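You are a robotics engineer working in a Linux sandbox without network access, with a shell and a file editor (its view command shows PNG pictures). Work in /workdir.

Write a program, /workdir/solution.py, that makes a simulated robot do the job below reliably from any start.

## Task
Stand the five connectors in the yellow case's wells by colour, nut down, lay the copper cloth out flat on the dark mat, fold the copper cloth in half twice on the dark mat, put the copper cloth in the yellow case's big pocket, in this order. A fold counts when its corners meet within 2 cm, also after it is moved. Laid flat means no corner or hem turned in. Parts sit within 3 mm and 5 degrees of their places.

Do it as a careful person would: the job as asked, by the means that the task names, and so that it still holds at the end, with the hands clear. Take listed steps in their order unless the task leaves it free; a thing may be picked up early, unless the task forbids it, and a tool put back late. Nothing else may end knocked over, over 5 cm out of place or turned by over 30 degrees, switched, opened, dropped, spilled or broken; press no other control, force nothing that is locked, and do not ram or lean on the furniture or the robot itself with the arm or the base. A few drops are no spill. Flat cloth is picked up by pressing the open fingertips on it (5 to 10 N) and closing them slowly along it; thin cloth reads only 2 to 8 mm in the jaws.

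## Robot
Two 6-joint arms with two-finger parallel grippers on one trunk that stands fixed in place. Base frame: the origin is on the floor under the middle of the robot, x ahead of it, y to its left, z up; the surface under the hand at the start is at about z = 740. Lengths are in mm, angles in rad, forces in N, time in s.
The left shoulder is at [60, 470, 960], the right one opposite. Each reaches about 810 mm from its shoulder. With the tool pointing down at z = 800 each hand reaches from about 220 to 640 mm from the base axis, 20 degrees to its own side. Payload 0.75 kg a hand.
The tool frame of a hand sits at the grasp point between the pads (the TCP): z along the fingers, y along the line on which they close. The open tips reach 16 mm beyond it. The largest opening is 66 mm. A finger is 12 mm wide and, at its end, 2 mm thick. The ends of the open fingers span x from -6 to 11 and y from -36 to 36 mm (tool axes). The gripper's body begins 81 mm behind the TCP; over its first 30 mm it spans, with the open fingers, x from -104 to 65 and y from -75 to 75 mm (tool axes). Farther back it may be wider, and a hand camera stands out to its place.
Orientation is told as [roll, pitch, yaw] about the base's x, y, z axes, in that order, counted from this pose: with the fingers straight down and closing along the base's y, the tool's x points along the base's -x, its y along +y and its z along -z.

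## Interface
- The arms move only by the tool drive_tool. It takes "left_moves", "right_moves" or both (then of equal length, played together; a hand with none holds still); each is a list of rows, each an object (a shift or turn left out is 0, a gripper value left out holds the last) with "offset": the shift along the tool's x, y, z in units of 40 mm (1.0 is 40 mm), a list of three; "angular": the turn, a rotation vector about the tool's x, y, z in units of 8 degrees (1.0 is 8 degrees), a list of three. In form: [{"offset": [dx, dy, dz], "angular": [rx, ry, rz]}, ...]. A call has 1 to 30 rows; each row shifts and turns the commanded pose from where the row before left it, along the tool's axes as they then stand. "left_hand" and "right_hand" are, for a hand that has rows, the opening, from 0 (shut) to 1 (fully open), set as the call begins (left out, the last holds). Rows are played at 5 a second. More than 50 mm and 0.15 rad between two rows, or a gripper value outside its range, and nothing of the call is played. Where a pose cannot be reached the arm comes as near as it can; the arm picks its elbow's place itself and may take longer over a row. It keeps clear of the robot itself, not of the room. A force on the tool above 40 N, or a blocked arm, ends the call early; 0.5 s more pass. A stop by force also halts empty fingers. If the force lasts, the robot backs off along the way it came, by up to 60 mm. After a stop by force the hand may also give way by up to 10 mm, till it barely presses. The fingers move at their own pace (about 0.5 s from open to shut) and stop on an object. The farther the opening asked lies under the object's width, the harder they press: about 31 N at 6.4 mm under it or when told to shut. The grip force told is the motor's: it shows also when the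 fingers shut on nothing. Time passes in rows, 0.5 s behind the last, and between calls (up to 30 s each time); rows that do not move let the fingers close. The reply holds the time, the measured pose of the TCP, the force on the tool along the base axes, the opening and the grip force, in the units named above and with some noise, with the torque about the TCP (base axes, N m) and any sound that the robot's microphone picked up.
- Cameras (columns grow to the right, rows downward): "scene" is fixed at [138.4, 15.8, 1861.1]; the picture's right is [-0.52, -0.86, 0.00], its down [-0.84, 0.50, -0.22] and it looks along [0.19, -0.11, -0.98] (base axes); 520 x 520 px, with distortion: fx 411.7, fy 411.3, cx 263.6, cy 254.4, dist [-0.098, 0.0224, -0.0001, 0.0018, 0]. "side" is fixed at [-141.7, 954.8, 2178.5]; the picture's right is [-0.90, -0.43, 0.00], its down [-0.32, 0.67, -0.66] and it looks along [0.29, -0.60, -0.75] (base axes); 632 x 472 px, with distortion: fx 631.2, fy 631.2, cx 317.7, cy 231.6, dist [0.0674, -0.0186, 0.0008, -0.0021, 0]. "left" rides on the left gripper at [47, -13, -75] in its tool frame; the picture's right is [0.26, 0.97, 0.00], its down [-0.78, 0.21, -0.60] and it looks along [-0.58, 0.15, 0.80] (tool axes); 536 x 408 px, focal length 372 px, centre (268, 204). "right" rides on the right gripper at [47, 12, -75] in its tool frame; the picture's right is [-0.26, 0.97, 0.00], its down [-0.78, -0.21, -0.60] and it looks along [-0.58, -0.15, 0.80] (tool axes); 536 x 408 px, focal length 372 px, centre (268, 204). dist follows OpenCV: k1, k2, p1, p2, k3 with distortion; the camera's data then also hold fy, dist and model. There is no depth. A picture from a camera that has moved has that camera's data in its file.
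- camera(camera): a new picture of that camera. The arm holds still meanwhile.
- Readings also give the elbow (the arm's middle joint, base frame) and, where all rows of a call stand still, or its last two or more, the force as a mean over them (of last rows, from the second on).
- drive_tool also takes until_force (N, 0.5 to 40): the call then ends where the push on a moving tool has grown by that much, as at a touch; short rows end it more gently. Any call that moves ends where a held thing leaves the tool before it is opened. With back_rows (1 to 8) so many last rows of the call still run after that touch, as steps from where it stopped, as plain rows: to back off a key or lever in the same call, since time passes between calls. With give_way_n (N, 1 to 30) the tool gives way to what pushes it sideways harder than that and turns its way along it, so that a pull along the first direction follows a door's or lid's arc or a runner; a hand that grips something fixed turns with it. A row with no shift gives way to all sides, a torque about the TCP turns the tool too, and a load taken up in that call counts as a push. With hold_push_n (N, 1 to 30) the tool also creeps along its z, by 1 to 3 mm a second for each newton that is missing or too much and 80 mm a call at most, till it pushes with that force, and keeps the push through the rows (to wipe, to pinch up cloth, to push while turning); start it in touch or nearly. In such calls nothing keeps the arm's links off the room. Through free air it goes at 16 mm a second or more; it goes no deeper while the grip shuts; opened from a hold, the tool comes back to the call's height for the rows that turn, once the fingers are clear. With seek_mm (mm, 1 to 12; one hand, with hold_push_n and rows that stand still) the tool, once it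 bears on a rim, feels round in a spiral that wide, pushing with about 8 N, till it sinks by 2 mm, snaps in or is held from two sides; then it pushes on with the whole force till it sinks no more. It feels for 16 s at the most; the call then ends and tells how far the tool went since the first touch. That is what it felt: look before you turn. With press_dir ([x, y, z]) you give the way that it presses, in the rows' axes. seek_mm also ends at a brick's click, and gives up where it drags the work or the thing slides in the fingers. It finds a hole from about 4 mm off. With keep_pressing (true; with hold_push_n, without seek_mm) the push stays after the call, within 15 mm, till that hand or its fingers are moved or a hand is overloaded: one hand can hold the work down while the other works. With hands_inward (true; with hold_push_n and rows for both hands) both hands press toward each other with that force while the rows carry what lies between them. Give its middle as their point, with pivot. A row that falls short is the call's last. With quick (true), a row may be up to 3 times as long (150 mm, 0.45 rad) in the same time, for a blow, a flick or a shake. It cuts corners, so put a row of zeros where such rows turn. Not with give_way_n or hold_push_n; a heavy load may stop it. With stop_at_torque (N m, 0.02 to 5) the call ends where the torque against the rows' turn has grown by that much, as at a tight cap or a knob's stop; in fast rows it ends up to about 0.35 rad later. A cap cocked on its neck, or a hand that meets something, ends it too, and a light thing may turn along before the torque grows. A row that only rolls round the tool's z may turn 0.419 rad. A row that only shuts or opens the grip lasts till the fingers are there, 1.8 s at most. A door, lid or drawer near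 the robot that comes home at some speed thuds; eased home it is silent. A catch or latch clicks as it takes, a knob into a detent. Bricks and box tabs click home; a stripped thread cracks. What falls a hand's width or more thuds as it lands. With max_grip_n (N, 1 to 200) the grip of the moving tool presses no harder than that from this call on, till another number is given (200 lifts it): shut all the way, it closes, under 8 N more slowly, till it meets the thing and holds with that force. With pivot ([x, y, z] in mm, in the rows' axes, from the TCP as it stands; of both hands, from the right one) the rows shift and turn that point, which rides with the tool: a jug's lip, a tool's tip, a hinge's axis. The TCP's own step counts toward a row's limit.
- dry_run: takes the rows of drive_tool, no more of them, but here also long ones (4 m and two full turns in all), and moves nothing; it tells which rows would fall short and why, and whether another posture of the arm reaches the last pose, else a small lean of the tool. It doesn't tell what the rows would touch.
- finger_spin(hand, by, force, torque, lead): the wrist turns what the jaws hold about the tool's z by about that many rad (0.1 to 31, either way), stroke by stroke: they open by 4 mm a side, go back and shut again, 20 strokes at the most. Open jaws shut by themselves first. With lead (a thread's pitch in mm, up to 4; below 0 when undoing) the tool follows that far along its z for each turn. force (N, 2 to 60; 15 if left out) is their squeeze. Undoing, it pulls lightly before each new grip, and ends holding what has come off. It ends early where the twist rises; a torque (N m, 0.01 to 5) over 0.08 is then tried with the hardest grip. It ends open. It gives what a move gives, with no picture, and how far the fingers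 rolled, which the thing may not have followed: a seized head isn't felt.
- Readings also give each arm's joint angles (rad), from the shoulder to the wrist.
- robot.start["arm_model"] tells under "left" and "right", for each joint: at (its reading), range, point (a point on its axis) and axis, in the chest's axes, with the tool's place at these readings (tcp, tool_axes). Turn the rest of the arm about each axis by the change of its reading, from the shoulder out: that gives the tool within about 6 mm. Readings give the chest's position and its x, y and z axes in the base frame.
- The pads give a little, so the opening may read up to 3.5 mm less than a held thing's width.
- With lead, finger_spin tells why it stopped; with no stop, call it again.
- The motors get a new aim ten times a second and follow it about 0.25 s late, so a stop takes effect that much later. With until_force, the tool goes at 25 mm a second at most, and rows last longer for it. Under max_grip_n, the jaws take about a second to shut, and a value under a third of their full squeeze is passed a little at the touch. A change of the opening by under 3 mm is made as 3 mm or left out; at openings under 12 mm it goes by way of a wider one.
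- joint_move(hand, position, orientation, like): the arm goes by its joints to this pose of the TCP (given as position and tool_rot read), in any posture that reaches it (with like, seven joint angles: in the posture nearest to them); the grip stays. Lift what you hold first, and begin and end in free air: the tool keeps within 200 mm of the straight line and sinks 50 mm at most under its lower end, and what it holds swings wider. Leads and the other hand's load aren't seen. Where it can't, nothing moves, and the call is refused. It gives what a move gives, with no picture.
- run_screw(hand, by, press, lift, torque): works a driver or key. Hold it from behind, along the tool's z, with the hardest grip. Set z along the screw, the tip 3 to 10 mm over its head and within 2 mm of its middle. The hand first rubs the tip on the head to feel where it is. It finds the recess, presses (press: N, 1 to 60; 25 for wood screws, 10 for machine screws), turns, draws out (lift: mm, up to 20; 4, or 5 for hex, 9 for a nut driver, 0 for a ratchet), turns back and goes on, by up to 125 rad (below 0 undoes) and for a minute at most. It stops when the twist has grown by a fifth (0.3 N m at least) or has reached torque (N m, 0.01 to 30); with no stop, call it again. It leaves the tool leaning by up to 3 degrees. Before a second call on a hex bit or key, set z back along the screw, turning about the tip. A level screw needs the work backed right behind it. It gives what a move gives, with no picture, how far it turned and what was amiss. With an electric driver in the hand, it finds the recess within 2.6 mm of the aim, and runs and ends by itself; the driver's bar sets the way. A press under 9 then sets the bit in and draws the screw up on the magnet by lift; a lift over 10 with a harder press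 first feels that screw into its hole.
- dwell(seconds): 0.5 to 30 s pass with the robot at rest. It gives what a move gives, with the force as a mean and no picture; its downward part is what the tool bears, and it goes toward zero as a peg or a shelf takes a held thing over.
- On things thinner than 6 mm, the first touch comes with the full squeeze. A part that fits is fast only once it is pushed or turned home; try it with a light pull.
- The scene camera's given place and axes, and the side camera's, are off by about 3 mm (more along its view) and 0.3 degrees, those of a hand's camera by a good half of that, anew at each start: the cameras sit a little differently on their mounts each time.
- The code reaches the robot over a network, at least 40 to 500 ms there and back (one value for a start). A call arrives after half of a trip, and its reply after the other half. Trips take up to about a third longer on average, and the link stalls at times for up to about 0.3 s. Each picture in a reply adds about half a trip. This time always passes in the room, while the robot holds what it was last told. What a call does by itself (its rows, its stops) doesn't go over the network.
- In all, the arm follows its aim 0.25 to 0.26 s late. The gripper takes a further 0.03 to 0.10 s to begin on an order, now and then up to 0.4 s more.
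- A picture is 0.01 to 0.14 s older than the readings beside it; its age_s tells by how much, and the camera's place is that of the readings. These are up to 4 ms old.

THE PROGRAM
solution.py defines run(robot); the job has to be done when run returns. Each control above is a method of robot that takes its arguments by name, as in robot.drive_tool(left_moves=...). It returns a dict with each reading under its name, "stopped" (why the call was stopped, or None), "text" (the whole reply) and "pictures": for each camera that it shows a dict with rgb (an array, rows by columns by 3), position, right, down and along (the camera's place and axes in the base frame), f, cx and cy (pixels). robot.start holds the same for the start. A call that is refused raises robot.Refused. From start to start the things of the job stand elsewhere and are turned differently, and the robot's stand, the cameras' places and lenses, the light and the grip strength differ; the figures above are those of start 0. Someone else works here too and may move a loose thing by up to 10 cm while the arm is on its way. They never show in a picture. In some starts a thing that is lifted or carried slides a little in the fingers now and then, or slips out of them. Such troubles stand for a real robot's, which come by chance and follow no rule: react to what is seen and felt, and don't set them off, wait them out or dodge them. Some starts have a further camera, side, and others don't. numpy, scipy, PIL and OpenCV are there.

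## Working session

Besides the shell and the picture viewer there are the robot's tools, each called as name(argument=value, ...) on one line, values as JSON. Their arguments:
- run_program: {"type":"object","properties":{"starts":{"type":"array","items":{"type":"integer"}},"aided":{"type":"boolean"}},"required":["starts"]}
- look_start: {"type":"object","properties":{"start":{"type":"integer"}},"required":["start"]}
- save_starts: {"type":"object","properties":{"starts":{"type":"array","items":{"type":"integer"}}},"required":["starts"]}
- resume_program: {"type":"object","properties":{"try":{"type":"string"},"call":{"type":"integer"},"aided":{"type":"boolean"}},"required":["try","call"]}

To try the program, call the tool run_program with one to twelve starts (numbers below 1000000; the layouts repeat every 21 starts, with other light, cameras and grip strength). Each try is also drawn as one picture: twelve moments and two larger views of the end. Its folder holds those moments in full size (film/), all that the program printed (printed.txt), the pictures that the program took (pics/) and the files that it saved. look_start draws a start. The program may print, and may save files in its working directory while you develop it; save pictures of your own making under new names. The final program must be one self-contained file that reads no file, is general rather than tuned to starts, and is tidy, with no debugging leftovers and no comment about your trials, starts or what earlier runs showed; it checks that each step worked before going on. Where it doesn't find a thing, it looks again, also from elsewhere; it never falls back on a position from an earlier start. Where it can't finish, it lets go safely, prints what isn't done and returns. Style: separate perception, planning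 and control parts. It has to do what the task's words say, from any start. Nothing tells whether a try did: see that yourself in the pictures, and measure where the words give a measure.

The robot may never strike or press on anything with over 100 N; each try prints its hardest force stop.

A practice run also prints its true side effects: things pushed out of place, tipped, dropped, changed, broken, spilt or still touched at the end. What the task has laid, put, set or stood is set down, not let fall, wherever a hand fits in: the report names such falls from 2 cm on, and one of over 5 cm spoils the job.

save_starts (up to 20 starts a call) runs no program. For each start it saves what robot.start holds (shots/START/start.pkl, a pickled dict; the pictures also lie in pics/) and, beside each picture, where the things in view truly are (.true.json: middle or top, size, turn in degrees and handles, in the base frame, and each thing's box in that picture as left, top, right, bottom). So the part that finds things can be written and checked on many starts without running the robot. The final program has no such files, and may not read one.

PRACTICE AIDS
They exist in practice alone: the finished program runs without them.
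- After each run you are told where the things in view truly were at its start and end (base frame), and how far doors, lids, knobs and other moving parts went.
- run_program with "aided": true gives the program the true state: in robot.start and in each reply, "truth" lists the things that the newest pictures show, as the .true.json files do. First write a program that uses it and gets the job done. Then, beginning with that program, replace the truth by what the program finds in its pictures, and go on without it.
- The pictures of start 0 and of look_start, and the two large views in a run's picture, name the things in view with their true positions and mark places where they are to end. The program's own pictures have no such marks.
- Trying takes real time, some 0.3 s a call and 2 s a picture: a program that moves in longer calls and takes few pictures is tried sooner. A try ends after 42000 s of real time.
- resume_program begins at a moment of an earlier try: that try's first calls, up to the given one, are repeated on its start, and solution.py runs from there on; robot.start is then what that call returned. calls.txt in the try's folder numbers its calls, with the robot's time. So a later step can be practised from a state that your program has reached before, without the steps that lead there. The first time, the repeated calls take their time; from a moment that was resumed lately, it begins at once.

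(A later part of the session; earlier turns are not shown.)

View /workdir/pics/a.png

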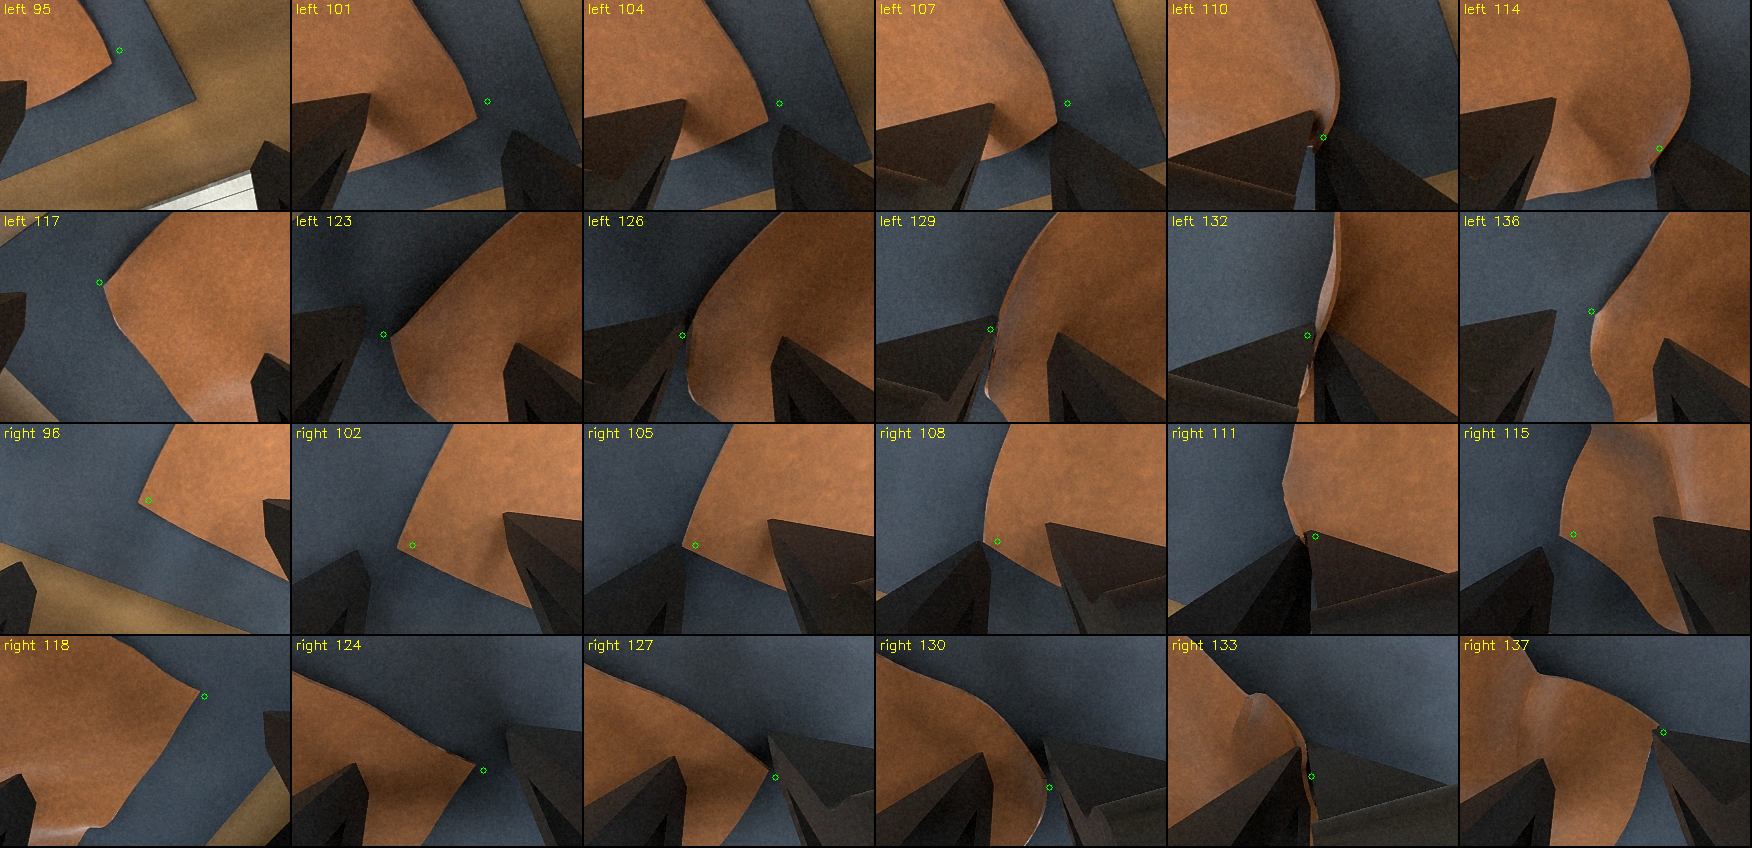

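```bash
cd /workdir; ls; ls src dev; wc -l src/*.py
```

```text
dev
mont.py
pics
runs
shots
solution.py
src
start0
sum.py
sum.txt
dev:
base0.py
build.py
c2.py
c3.py
c4.py
common.py
e1.py
e10.py
e11.py
e12.py
e13.py
e14.py
e15.py
e16.py
e17.py
e18.py
e2.py
e3.py
e4.py
e5.py
e6.py
e7.py
e8.py
e9.py
fits.pkl
harness.py
lib.py
old_80_cloth.py
res.sh
t1.py
t10.py
t11.py
t12.py
t13.py
t14.py
t15.py
t16.py
t17.py
t18.py
t19.py
t2.py
t20.py
t21.py
t22.py
t23.py
t24.py
t25.py
t26.py
t3.py
t4.py
t5.py
t6.py
t7.py
t8.py
t9.py
tile.py
u.py
vis0.py
x1.py
x2.py
x3.py

src:
10_geometry.py
20_vision.py
30_connectors.py
35_cloth.py
40_planning.py
50_control.py
60_survey.py
70_seating.py
80_cloth.py
  247 src/10_geometry.py
  396 src/20_vision.py
  172 src/30_connectors.py
  156 src/35_cloth.py
   98 src/40_planning.py
  134 src/50_control.py
   77 src/60_survey.py
  188 src/70_seating.py
  305 src/80_cloth.py
 1773 total
```

```bash
cd /workdir; cat src/00*.py src/10_geometry.py src/20_vision.py 2>/dev/null
```

```text
"""Packs a range test kit: five connectors into their wells, then the copper cloth,
spread out and folded twice on the mat, into the big pocket.

Parts: geometry, perception, planning, control, and the job that ties them together.
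Lengths are in mm, angles in rad. A pose is [x, y, z, yaw, lean_x, lean_y]: the place of
the TCP, the heading of the hand, and the way and angle by which the fingers lean.
"""
import itertools

import cv2
import numpy as np
from scipy import ndimage
from scipy.optimize import least_squares
from scipy.spatial.transform import Rotation

# ======================================================================================
# Geometry
# ======================================================================================

HANDS = ("left", "right")
UP = np.array([0.0, 0.0, 1.0])
FINGERS_DOWN = np.diag([-1.0, 1.0, -1.0])
TIP = 16.0
FINGER_HALF = 6.0
FULL_GAP = 66.0
DEG = np.pi / 180

TABLE_Z = 740.0
MAT_Z = 742.0
MAT_HALF = 205.0
CASE_HALF = np.array([145.0, 113.0])
CASE_RIM_Z = 774.0
POCKET_MIDDLE = np.array([30.5, 0.0])
POCKET_HALF = np.array([111.5, 110.0])
POCKET_Z = 744.0
RING_Z = 772.7
RING_OUTER = 17.5
RING_INNER = 12.3
WELL_FLOOR_Z = 750.0
CLOTH_SIDE = 320.0
WELLS = {"green": (-113.1, -87.05), "white": (-113.1, -43.95), "blue": (-113.1, 3.1),
         "orange": (-113.1, 44.15), "red": (-113.1, 85.15)}
SQUARE = np.array([[-1.0, -1.0], [1.0, -1.0], [1.0, 1.0], [-1.0, 1.0]])


def norm(v):
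    return np.linalg.norm(v, axis=-1)


def unit(v):
    v = np.asarray(v, float)
    return v / np.maximum(norm(v), 1e-9)[..., None]


def wrap(angle, period=2 * np.pi):
    return (angle + period / 2) % period - period / 2


def heading(v):
    return np.arctan2(v[1], v[0])


def way(angle):
    return np.array([np.cos(angle), np.sin(angle)])


def left_of(v):
    return np.stack([-v[..., 1], v[..., 0]], -1)


def at_height(xy, z):
    xy = np.asarray(xy, float)[..., :2]
    return np.concatenate([xy, np.broadcast_to(z, xy.shape[:-1])[..., None]], -1)


def placed(place, points):
    """Points of a thing that stands at place = [x, y, yaw], in the base frame."""
    c, s = way(place[2])
    out = np.array(points, float)
    out[..., :2] = out[..., :2] @ np.array([[c, s], [-s, c]]) + place[:2]
    return out


def unplaced(place, points):
    c, s = way(place[2])
    return (np.asarray(points, float)[..., :2] - place[:2]) @ np.array([[c, -s], [s, c]])


def turn(rotvec):
    return cv2.Rodrigues(np.asarray(rotvec, float))[0]


def rotvec_of(matrix):
    return Rotation.from_matrix(matrix).as_rotvec()


def frame(rotation, origin):
    out = np.eye(4)
    out[:3, :3], out[:3, 3] = rotation, origin
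    return out


def twist(x):
    return frame(turn(x[:3]), x[3:6])


def moved(transform, points):
    return np.asarray(points, float) @ transform[:3, :3].T + transform[:3, 3]


def pose(xy, z, yaw=0.0, lean=(0.0, 0.0)):
    return np.array([xy[0], xy[1], z, yaw, lean[0], lean[1]], float)


def raised(p, dz):
    return p + np.array([0, 0, dz, 0, 0, 0])


def frame_of(p):
    return frame(turn([p[5], -p[4], 0.0]) @ turn(p[3] * UP) @ FINGERS_DOWN, p[:3])


def pose_of(transform, near_yaw):
    fingers = transform[:3, 2]
    lean = unit(fingers[:2]) * np.arccos(np.clip(-fingers[2], -1, 1))
    upright = turn([-lean[1], lean[0], 0.0]) @ transform[:3, :3]
    yaw = near_yaw + wrap(heading(-upright[:2, 0]) - near_yaw)
    return pose(transform[:2, 3], transform[2, 3], yaw, lean)


def by_tips(p):
    """The pose that puts the fingertips, not the TCP, at the place of p."""
    return np.r_[p[:3] - TIP * frame_of(p)[:3, 2], p[3:]]


def support_z(xy, mat, case):
    """The height of what a small thing would rest on there."""
    on_case = unplaced(case, xy)
    if (np.abs(on_case - POCKET_MIDDLE) < POCKET_HALF).all():
        return POCKET_Z
    if (np.abs(on_case) < CASE_HALF).all():
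        return RING_Z
    return MAT_Z if (np.abs(unplaced(mat, xy)) < MAT_HALF).all() else TABLE_Z


def most_lean_ahead(tips, yaw):
    """How far the fingers may lean along x there before the gripper nears the robot's plate."""
    return (tips[0] - 244 - 13 * abs(np.sin(yaw)) + 0.6 * max(0.0, tips[2] - 765)) / 103


class Setback(Exception):
    """A step did not work out; the job looks again and decides how to go on."""


class Arm:
    """Kinematics of one arm, and the errors by which it differs from its readings.

    errors: six joint offsets, a shift of the shoulder, a twist of the camera on its mount.
    """

    JOINTS = [0, 1, 3, 4, 5, 6]
    ERROR_SPREAD = np.array([0.03, 0.02, 0.02, 0.06, 0.04, 0.06, 8, 8, 6,
                             0.004, 0.004, 0.004, 2, 2, 2])

    def __init__(self, model, chest):
        def pick(key):
            return np.array(model[key], float)[self.JOINTS]

        self.zero, self.limits = pick("at"), pick("range")
        self.axes, self.points = unit(pick("axis")), pick("point") + chest
        axes = Rotation.from_matrix(np.array(model["tool_axes"]).T).as_matrix()
        self.tool = frame(axes, np.array(model["tcp"]) + chest)
        self.shoulder = self.points[1]
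        self.hand_length = norm(self.points[4] - self.tool[:3, 3])
        self.span = norm(self.points[2] - self.points[1]) + norm(self.points[4] - self.points[2])
        self.roll_sign = np.sign(self.axes[5] @ self.tool[:3, 2])
        self.errors = np.zeros(15)

    def chain(self, q):
        """Tool frame at the joint angles q, and the joints' axes and points there."""
        rotation, shift = np.eye(3), np.zeros(3)
        axes, points = np.empty((6, 3)), np.empty((6, 3))
        for j in range(6):
            axes[j], points[j] = rotation @ self.axes[j], rotation @ self.points[j] + shift
            rotation = rotation @ turn(self.axes[j] * (q[j] - self.zero[j]))
            shift = points[j] - rotation @ self.points[j]
        return frame(rotation, shift) @ self.tool, axes, points

    def correction(self, q, errors=None):
        """Takes a frame on the hand from where it is read to where it truly is."""
        errors = self.errors if errors is None else errors
        out = self.chain(q + errors[:6])[0] @ np.linalg.inv(self.chain(q)[0])
        out[:3, 3] += errors[6:9]
        return out

    def true_camera(self, q, read_frame, errors=None):
        errors = self.errors if errors is None else errors
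        return self.correction(q, errors) @ read_frame @ twist(errors[9:])

    def bearing(self, xy):
        return heading(np.asarray(xy)[:2] - self.shoulder[:2])

    def joints_for(self, p, margin=0.06):
        """Joint readings at which the tool truly has the pose p; None if out of reach."""
        goal = frame_of(p)
        goal[:3, 3] -= self.errors[6:9]
        wrist = goal[:3, 3] - self.hand_length * goal[:3, 2]
        if norm(wrist - self.shoulder) > self.span - 40 * margin - 1:
            return None
        bearing = self.bearing(wrist)
        q = np.array([bearing * self.axes[0, 2], 0.1, 1.7, 0.0, 1.2,
                      wrap(bearing - p[3]) * self.roll_sign])
        for _ in range(40):
            now, axes, points = self.chain(q)
            miss = np.r_[(goal[:3, 3] - now[:3, 3]) / 300, rotvec_of(goal[:3, :3] @ now[:3, :3].T)]
            if norm(miss) < 2e-4:
                q = q - self.errors[:6]
                inside = (q > self.limits[:, 0] + margin) & (q < self.limits[:, 1] - margin)
                return q if inside.all() and q[4] > 0.12 else None
            jacobian = np.vstack([np.cross(axes, now[:3, 3] - points).T / 300, axes.T])
            step = np.linalg.solve(jacobian.T @ jacobian + 1e-5 * np.eye(6), jacobian.T @ miss)
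            q = q + step * min(1.0, 0.5 / np.abs(step).max())
        return None

    def slack(self, p):
        """How much farther the arm could stretch in that pose."""
        return self.span - norm(moved(frame_of(p), -self.hand_length * UP) - self.errors[6:9] - self.shoulder)

    def takes(self, p):
        """Whether the arm has the pose with room to spare, and keeps off the robot's own plate."""
        tips = moved(frame_of(p), TIP * UP)
        return self.slack(p) > 14 and p[4] <= most_lean_ahead(tips, p[3]) + 1e-6 and self.joints_for(p) is not None

    def reaching(self, xy, z, yaw, lean=(0.0, 0.0)):
        """A pose with the fingertips there, as near to that yaw and lean as the arm allows."""
        bearing = self.bearing(xy)
        for share in (1.0, 0.8, 0.5, 0.0):
            turned = bearing + share * (yaw - bearing)
            for more in np.arange(0, 1.35, 0.03):
                leaning = share * np.asarray(lean) + more * way(bearing)
                leaning[0] = min(leaning[0], most_lean_ahead(at_height(xy, z), turned))
                p = by_tips(pose(xy, z, turned, leaning))
                if self.takes(p):
                    return p
                if self.slack(p) > 110:
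                    break
        raise Setback("a place is out of reach")


# ======================================================================================
# Perception: pictures, colours and the landmarks (mat and case)
# ======================================================================================

SLATE, WOOD, YELLOW, RED, ORANGE, BLUE, GREEN, COPPER, WHITE, DARK, UNSEEN = range(11)
SLATE_CHROMA = (-0.10, -0.10)
# What the labels look like, as log(red / green) and log(green / blue).
SAMPLES = [(SLATE, SLATE_CHROMA), (WOOD, (0.27, 0.42)), (COPPER, (0.50, 0.48)),
           (YELLOW, (0.24, 1.25)), (YELLOW, (0.22, 1.9)), (RED, (1.30, 0.05)), (RED, (1.35, 0.6)),
           (ORANGE, (0.78, 0.95)), (ORANGE, (0.8, 1.4)), (ORANGE, (0.85, 2.0)),
           (BLUE, (-0.70, -0.70)), (BLUE, (-0.35, -0.62)), (GREEN, (-0.95, 0.55)), (GREEN, (-0.6, 1.0))]
LEAST_CONTRAST = 0.15
COLOUR = {"green": GREEN, "white": WHITE, "blue": BLUE, "orange": ORANGE, "red": RED}


def any_of(*labels):
    return sum(1 << k for k in labels)


def none_of(*labels):
    return any_of(*range(UNSEEN)) & ~any_of(*labels)


class View:
    """A picture with its camera. tone is the colour cast and the mat's brightness in it."""

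    def __init__(self, picture, tone=None):
        self.rgb = picture["rgb"].astype(np.float32)
        self.logs = np.log(cv2.GaussianBlur(self.rgb, (0, 0), 0.7) + 4)
        self.focal = np.array([picture["f"], picture.get("fy", picture["f"])])
        self.centre = np.array([picture["cx"], picture["cy"]]) - 0.5
        self.lens = np.array(picture.get("dist", np.zeros(5)), float)
        axes = np.array([picture["right"], picture["down"], picture["along"]]).T
        self.read_frame = frame(Rotation.from_matrix(axes).as_matrix(), picture["position"])
        self.frame = self.read_frame
        self.joints = self.tool = None
        self.set_tone((0.0, 0.0, 65.0) if tone is None else tone)

    def set_tone(self, tone):
        self.tone = tone
        logs = self.logs
        self.chroma = logs[..., :2] - logs[..., 1:] - np.float32(tone[:2])
        self.light = (np.exp(logs.max(-1)) - 4) / np.float32(tone[2])
        a, b = self.chroma[..., 0], self.chroma[..., 1]
        nearest = np.argmin([(a - p) ** 2 + (b - q) ** 2 for _, (p, q) in SAMPLES], 0)
        labels = np.array([label for label, _ in SAMPLES], np.uint8)[nearest]
        labels[(labels == SLATE) & (self.light > 1.6)] = WHITE
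        labels[self.light < np.where(np.isin(labels, (RED, BLUE, GREEN)), 0.35, 0.56)] = DARK
        self.labels = labels

    @property
    def eye(self):
        return self.frame[:3, 3]

    def project(self, points, camera=None):
        camera = self.frame if camera is None else camera
        local = (np.asarray(points, float) - camera[:3, 3]) @ camera[:3, :3]
        flat = np.clip(local[..., :2] / np.maximum(local[..., 2:], 1e-3), -3, 3)
        if self.lens.any():
            k1, k2, p1, p2, k3 = self.lens
            x, y = flat[..., 0], flat[..., 1]
            r = np.minimum(x * x + y * y, 1.2)
            gain = 1 + r * (k1 + r * (k2 + r * k3))
            flat = np.stack([x * gain + 2 * p1 * x * y + p2 * (r + 2 * x * x),
                             y * gain + 2 * p2 * x * y + p1 * (r + 2 * y * y)], -1)
        return flat * self.focal + self.centre

    def rays(self, pixels):
        flat = (np.asarray(pixels, float) - self.centre) / self.focal
        if self.lens.any() and flat.size:
            flat = cv2.undistortPoints(flat.reshape(-1, 1, 2), np.eye(3), self.lens).reshape(flat.shape)
        return at_height(flat, 1.0) @ self.frame[:3, :3].T

    def on_plane(self, pixels, z):
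        rays = self.rays(pixels)
        return self.eye + rays * ((z - self.eye[2]) / np.minimum(rays[..., 2:], -1e-3))

    def pick(self, image, pixels, outside):
        """Values of an image of this view at the nearest pixels."""
        rows, columns = image.shape[:2]
        x, y = np.rint(pixels[..., 0]).astype(int), np.rint(pixels[..., 1]).astype(int)
        values = image[np.clip(y, 0, rows - 1), np.clip(x, 0, columns - 1)]
        values[(x < 0) | (x >= columns) | (y < 0) | (y >= rows)] = outside
        return values

    def shows(self, pixels, label_sets):
        return (label_sets >> self.pick(self.labels, pixels, UNSEEN).astype(int)) & 1 > 0

    def contrast(self, pixels, others):
        return norm(self.pick(self.logs, pixels, 0) - self.pick(self.logs, others, 0))

    def sample(self, image, pixels):
        return cv2.remap(image, pixels.astype(np.float32), None, cv2.INTER_LINEAR,
                         borderMode=cv2.BORDER_REPLICATE)

    def tone_on(self, mat):
        """Colour cast and brightness as the mat shows them; None if too little of it shows."""
        grid = np.mgrid[-170:171:10, -170:171:10].reshape(2, -1).T
        pixels = self.project(at_height(placed(mat, grid), MAT_Z))
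        pixels = pixels[self.shows(pixels, any_of(SLATE))]
        if len(pixels) < 150:
            return None
        cast = np.median(self.pick(self.chroma, pixels, 0), 0) - SLATE_CHROMA + self.tone[:2]
        return (*cast, np.percentile(self.pick(self.light, pixels, 0), 65) * self.tone[2])


class Outline:
    """Points on edges, with the ways outward and along, and the colours on either side."""

    def __init__(self, points, outward, along, inside, outside, rim=False):
        self.points, self.outward, self.along = points, outward, along
        self.inside, self.outside, self.rim = (np.broadcast_to(part, len(points))
                                               for part in (inside, outside, rim))

    @staticmethod
    def level(points, outward, *sides):
        return Outline(points, at_height(outward, 0.0), at_height(left_of(outward), 0.0), *sides)

    @staticmethod
    def box(half, z, count, *sides):
        along = np.linspace(0.04, 0.96, count)[:, None]
        corners = SQUARE * half
        ends = list(zip(corners, np.roll(corners, -1, 0)))
        points = np.vstack([a + along * (b - a) for a, b in ends])
        outward = np.repeat([-left_of(unit(b - a)) for a, b in ends], count, 0)
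        return Outline.level(at_height(points, z), outward, *sides)

    @staticmethod
    def circle(middle, radius, z, count, *sides):
        outward = way(np.arange(count) * 2 * np.pi / count).T
        return Outline.level(at_height(np.array(middle) + radius * outward, z), outward, *sides)

    def parts(self):
        return self.points, self.outward, self.along, self.inside, self.outside, self.rim

    def __add__(self, other):
        return Outline(*(np.concatenate(pair) for pair in zip(self.parts(), other.parts())))

    def __getitem__(self, which):
        return Outline(*(part[which] for part in self.parts()))

    def moved(self, transform):
        rotation = transform[:3, :3].T
        return Outline(moved(transform, self.points), self.outward @ rotation, self.along @ rotation,
                       *self.parts()[3:])

    def at(self, place):
        return self.moved(twist(np.r_[0, 0, place[2], place[:2], 0]))

    def usable(self, view):
        """False where a rim's own wall shows behind it, or a point lies behind the camera."""
        to_eye = view.eye - self.points
        facing = (to_eye * self.outward).sum(1) > -5
        return ~(self.rim & facing) & (to_eye @ view.frame[:3, 2] < -20)

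    def in_view(self, view, camera=None):
        """Pixels of the points, and the outward normals in the picture."""
        pixels = view.project(self.points, camera)
        along = view.project(self.points + self.along, camera) - pixels
        outward = view.project(self.points + self.outward, camera) - pixels
        normals = left_of(unit(along))
        return pixels, normals * np.sign((normals * outward).sum(1))[:, None]

    def find(self, view, reach, camera=None):
        """Searches across each edge. Gives which were found, their pixels and their normals."""
        pixels, normals = self.in_view(view, camera)
        steps = np.arange(-reach - 3, reach + 3.01, 0.5)
        line = pixels[:, None] + steps[None, :, None] * normals[:, None]
        colours = view.sample(view.rgb, line)
        slope = np.pad(norm(colours[:, 2:] - colours[:, :-2]), ((0, 0), (1, 1)))
        fits = np.pad(view.shows(line, self.inside[:, None])[:, :-10]
                      & view.shows(line, self.outside[:, None])[:, 10:], ((0, 0), (5, 5)))
        nearest = steps[np.where(fits, np.abs(steps), np.inf).argmin(1)]
        peak = np.where(fits & (np.abs(steps - nearest[:, None]) < 4), slope, -1).argmax(1)
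        window = np.clip(peak, 3, len(steps) - 4)[:, None] + np.arange(-3, 4)
        weights = np.take_along_axis(slope, window, 1)
        weights = np.maximum(weights - 0.3 * weights[:, 3:4], 0) + 1e-9
        shift = (weights * steps[window]).sum(1) / weights.sum(1)
        pixels = pixels + shift[:, None] * normals
        sharp = view.contrast(pixels - 2 * normals, pixels + 2 * normals) > LEAST_CONTRAST
        return fits.any(1) & sharp & self.usable(view), pixels, normals

    def agreeing(self, view):
        """Which of the points lie on an edge with their colours."""
        found, pixels, _ = self.find(view, 3)
        return found & (norm(pixels - view.project(self.points)) < 1.6)

    def shares(self, view, shifts, width):
        """For each shift, the share of points that then have their colours width mm to either side."""
        inner, outer = (view.project(self.points + side * self.outward + shifts[:, None])
                        for side in (-width, width))
        fits = view.shows(inner, self.inside) & view.shows(outer, self.outside)
        return (fits & (view.contrast(inner, outer) > 1.5 * LEAST_CONTRAST) & self.usable(view)).mean(1)

    def best_shift(self, view, reach, step):
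        """The level shift under which most points find their colours, and their share."""
        shifts = at_height(np.mgrid[-reach:reach + 0.1:step, -reach:reach + 0.1:step].reshape(2, -1).T, 0.0)
        shares = self.shares(view, shifts, step)
        return shifts[(shares - 1e-4 * norm(shifts)).argmax()], shares.max()


def case_outline():
    outline = Outline.box(CASE_HALF, CASE_RIM_Z, 30, any_of(YELLOW), any_of(WOOD, SLATE), True)
    for name, middle in WELLS.items():
        ring, foam = any_of(COLOUR[name]), any_of(SLATE, DARK)
        outline += Outline.circle(middle, RING_OUTER, RING_Z, 20, ring, foam)
        outline += Outline.circle(middle, RING_INNER, RING_Z, 12, foam, ring)
    return outline


MAT_OUTLINE = Outline.box(MAT_HALF, MAT_Z, 40, any_of(SLATE), any_of(WOOD))
CASE_OUTLINE = case_outline()


def fit_outline(view, model, start, spread, reaches):
    """Fits x so that model(x) = (outline, camera frame) lies on the picture's edges.

    Gives x and the matches (which points, their pixels, their normals), or None.
    """
    x = np.array(start, float)
    for reach in reaches:
        outline, camera = model(x)
        found, pixels, normals = outline.find(view, reach, camera)
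        if found.sum() < 15:
            return None
        slack = reach / 5

        def misses(y):
            outline, camera = model(y)
            off = view.project(outline.points[found], camera) - pixels[found]
            off = (off * normals[found]).sum(1) / slack
            return np.r_[0.5 * np.sign(off) * np.sqrt(np.log1p(off ** 2)), (y - start) / spread]

        x = least_squares(misses, x, x_scale=spread, max_nfev=15).x
    return x, (found, pixels[found], normals[found])


def best_camera_turn(view, outline, reach):
    """The turn of the camera, within reach, under which most of the outline finds its colours."""
    outline = outline[outline.usable(view)]
    pixels, normals = outline.in_view(view)
    rays = [view.rays(pixels + side * 5 * normals) for side in (-1, 1)]
    tilts = np.arange(-reach, reach + 1e-6, 0.9 * DEG)
    best, best_score = np.zeros(3), -np.inf
    for rotvec in itertools.product(tilts, tilts, np.linspace(-reach, reach, 5) * 0.6):
        camera = view.frame @ frame(turn(rotvec), np.zeros(3))
        inner, outer = (view.project(view.eye + 100 * r, camera) for r in rays)
        score = (view.shows(inner, outline.inside) & view.shows(outer, outline.outside)).sum()
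        if score - 40 * norm(rotvec) > best_score:
            best, best_score = np.array(rotvec), score - 40 * norm(rotvec)
    return best


def match_landmarks(view, outline, doubt):
    """Finds the landmarks' edges in a picture whose camera is known to within doubt (rad)."""
    start = np.r_[best_camera_turn(view, outline, doubt), 0, 0, 0]
    spread = np.array([0.05, 0.05, 0.05, 10, 10, 10])
    fit = fit_outline(view, lambda x: (outline, view.frame @ twist(x)), start, spread,
                      (20, 10, 5, 3))
    return fit and fit[1]


class Plan:
    """A grid of square cells on the table, for maps seen from above."""

    def __init__(self, low, high, cell):
        self.low, self.cell = np.array(low, float), cell
        xs, ys = (np.arange(a, b, cell) for a, b in zip(low, high))
        self.xy = np.stack(np.meshgrid(xs, ys), -1)
        self.shape = self.xy.shape[:2]

    def to_cells(self, xy):
        return (np.asarray(xy, float)[..., :2] - self.low) / self.cell

    def to_xy(self, cells):
        return np.asarray(cells, float) * self.cell + self.low

    def holds(self, xy):
        cells = self.to_cells(xy)
        return ((cells >= 0) & (cells <= np.array(self.shape[::-1]) - 1)).all(-1)

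    def labels(self, view, z):
        return view.pick(view.labels, view.project(at_height(self.xy, z)), UNSEEN)


BENCH = Plan((100, -850), (900, 750), 5.0)


def best_place(layers, yaws):
    """Where a pattern fits the bench best. Each layer is (map, points, weight)."""
    best, best_score, radius = None, -np.inf, 70
    for yaw in yaws:
        score = np.zeros(BENCH.shape, np.float32)
        for image, points, weight in layers:
            cells = np.rint(placed(np.r_[0, 0, yaw], points) / BENCH.cell).astype(int) + radius
            kernel = np.zeros((2 * radius + 1,) * 2, np.float32)
            np.add.at(kernel, (cells[:, 1], cells[:, 0]), weight / len(points))
            score += cv2.filter2D(image.astype(np.float32), -1, kernel, borderType=cv2.BORDER_CONSTANT)
        if score.max() > best_score:
            best, best_score = np.r_[BENCH.xy.reshape(-1, 2)[score.argmax()], yaw], score.max()
    return best, best_score


def filled_box(half, middle=(0, 0)):
    return np.mgrid[-half[0]:half[0]:5, -half[1]:half[1]:5].reshape(2, -1).T + 2.5 + middle


def refine_place(view, outline, place, reaches=(6, 4, 2.5)):
    fit = fit_outline(view, lambda x: (outline.at(x), view.frame), place,
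                      np.array([20, 20, 0.1]), reaches)
    return fit and fit[0]


def find_mat(view):
    labels = BENCH.labels(view, MAT_Z)
    border = Outline.box(MAT_HALF + 8, MAT_Z, 80, 0, 0).points[:, :2]
    inner = filled_box((MAT_HALF, MAT_HALF))
    place, score = best_place([(labels == SLATE, inner, 1.0), (labels == WOOD, inner, -3.0),
                               (labels == WOOD, border, 1.0)], np.arange(-45, 45, 3) * DEG)
    return refine_place(view, MAT_OUTLINE, place) if score > 0.8 else None


def find_case(view):
    labels = BENCH.labels(view, RING_Z)
    layers = [(labels == YELLOW, filled_box(POCKET_HALF, POCKET_MIDDLE), 1.0),
              (labels == WOOD, filled_box(CASE_HALF), -2.0),
              (labels == YELLOW, filled_box((25, 105), (-113, 0)), -0.5)]
    for name, middle in WELLS.items():
        ring = Outline.circle(middle, 15, 0, 16, 0, 0).points[:, :2]
        layers.append((labels == COLOUR[name], ring, 0.15))
    place, score = best_place(layers, np.arange(-180, 180, 6) * DEG)
    return refine_place(view, CASE_OUTLINE, place) if score > 0.5 else None


def case_near(view, guess):
    """The case's place from a close look at its wells; None if it isn't near the guess."""
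    shift, _ = CASE_OUTLINE.at(guess).best_shift(view, 12, 1.5)
    fit = fit_outline(view, lambda x: (CASE_OUTLINE.at(x), view.frame), guess + shift,
                      np.array([20, 20, 0.03]), (10, 5, 3))
    if fit and (CASE_OUTLINE.at(fit[0]).agreeing(view) & ~CASE_OUTLINE.rim).sum() >= 16:
        return fit[0]
    return None


class Survey:
    """Fits the arms' errors, the scene camera's and the landmarks' places to all pictures."""

    def __init__(self, arms, mat, case):
        self.arms, self.mat, self.case = arms, mat, case
        self.scene_twist = np.zeros(6)
        self.records = []

    def outline(self, mat=None, case=None):
        return (MAT_OUTLINE.at(self.mat if mat is None else mat)
                + CASE_OUTLINE.at(self.case if case is None else case))

    def add(self, camera, view, doubt):
        matches = match_landmarks(view, self.outline(), doubt)
        if matches:
            self.records.append((camera, view, matches))
        return bool(matches)

    def solve(self):
        spread = np.r_[Arm.ERROR_SPREAD, Arm.ERROR_SPREAD, 0.005, 0.005, 0.005, 3, 3, 6,
                       [300, 300, 1] * 2]
        prior = np.r_[np.zeros(36), self.mat, self.case]
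        now = np.r_[self.arms["left"].errors, self.arms["right"].errors, self.scene_twist,
                    self.mat, self.case]
        own = {"left": np.arange(15), "right": np.arange(15, 30), "scene": np.arange(30, 36)}

        def misses(record, x):
            camera, view, (found, pixels, normals) = record
            if camera == "scene":
                where = view.read_frame @ twist(x[own[camera]])
            else:
                where = self.arms[camera].true_camera(view.joints, view.read_frame, x[own[camera]])
            points = np.vstack([placed(x[36:39], MAT_OUTLINE.points), placed(x[39:], CASE_OUTLINE.points)])
            return ((view.project(points[found], where) - pixels) * normals).sum(1)

        for slack in (8.0, 3.0, 1.0, 1.0):
            normal, gradient = np.eye(42), (now - prior) / spread
            for record in self.records:
                miss = misses(record, now)
                free = np.r_[own[record[0]], 36:42]
                jacobian = np.zeros((len(miss), 42))
                for k in free:
                    jacobian[:, k] = (misses(record, now + 1e-4 * spread * np.eye(42)[k]) - miss) / 1e-4
                weights = 0.2 / (1 + (miss / slack) ** 2)
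                normal += jacobian.T @ (weights[:, None] * jacobian)
                gradient += jacobian.T @ (weights * miss)
            now = now - spread * np.linalg.solve(normal, gradient)
        self.arms["left"].errors, self.arms["right"].errors = now[:15], now[15:30]
        self.scene_twist, self.mat, self.case = now[30:36], now[36:39], now[39:]
        return [float(np.median(np.abs(misses(record, now)))) for record in self.records]
```

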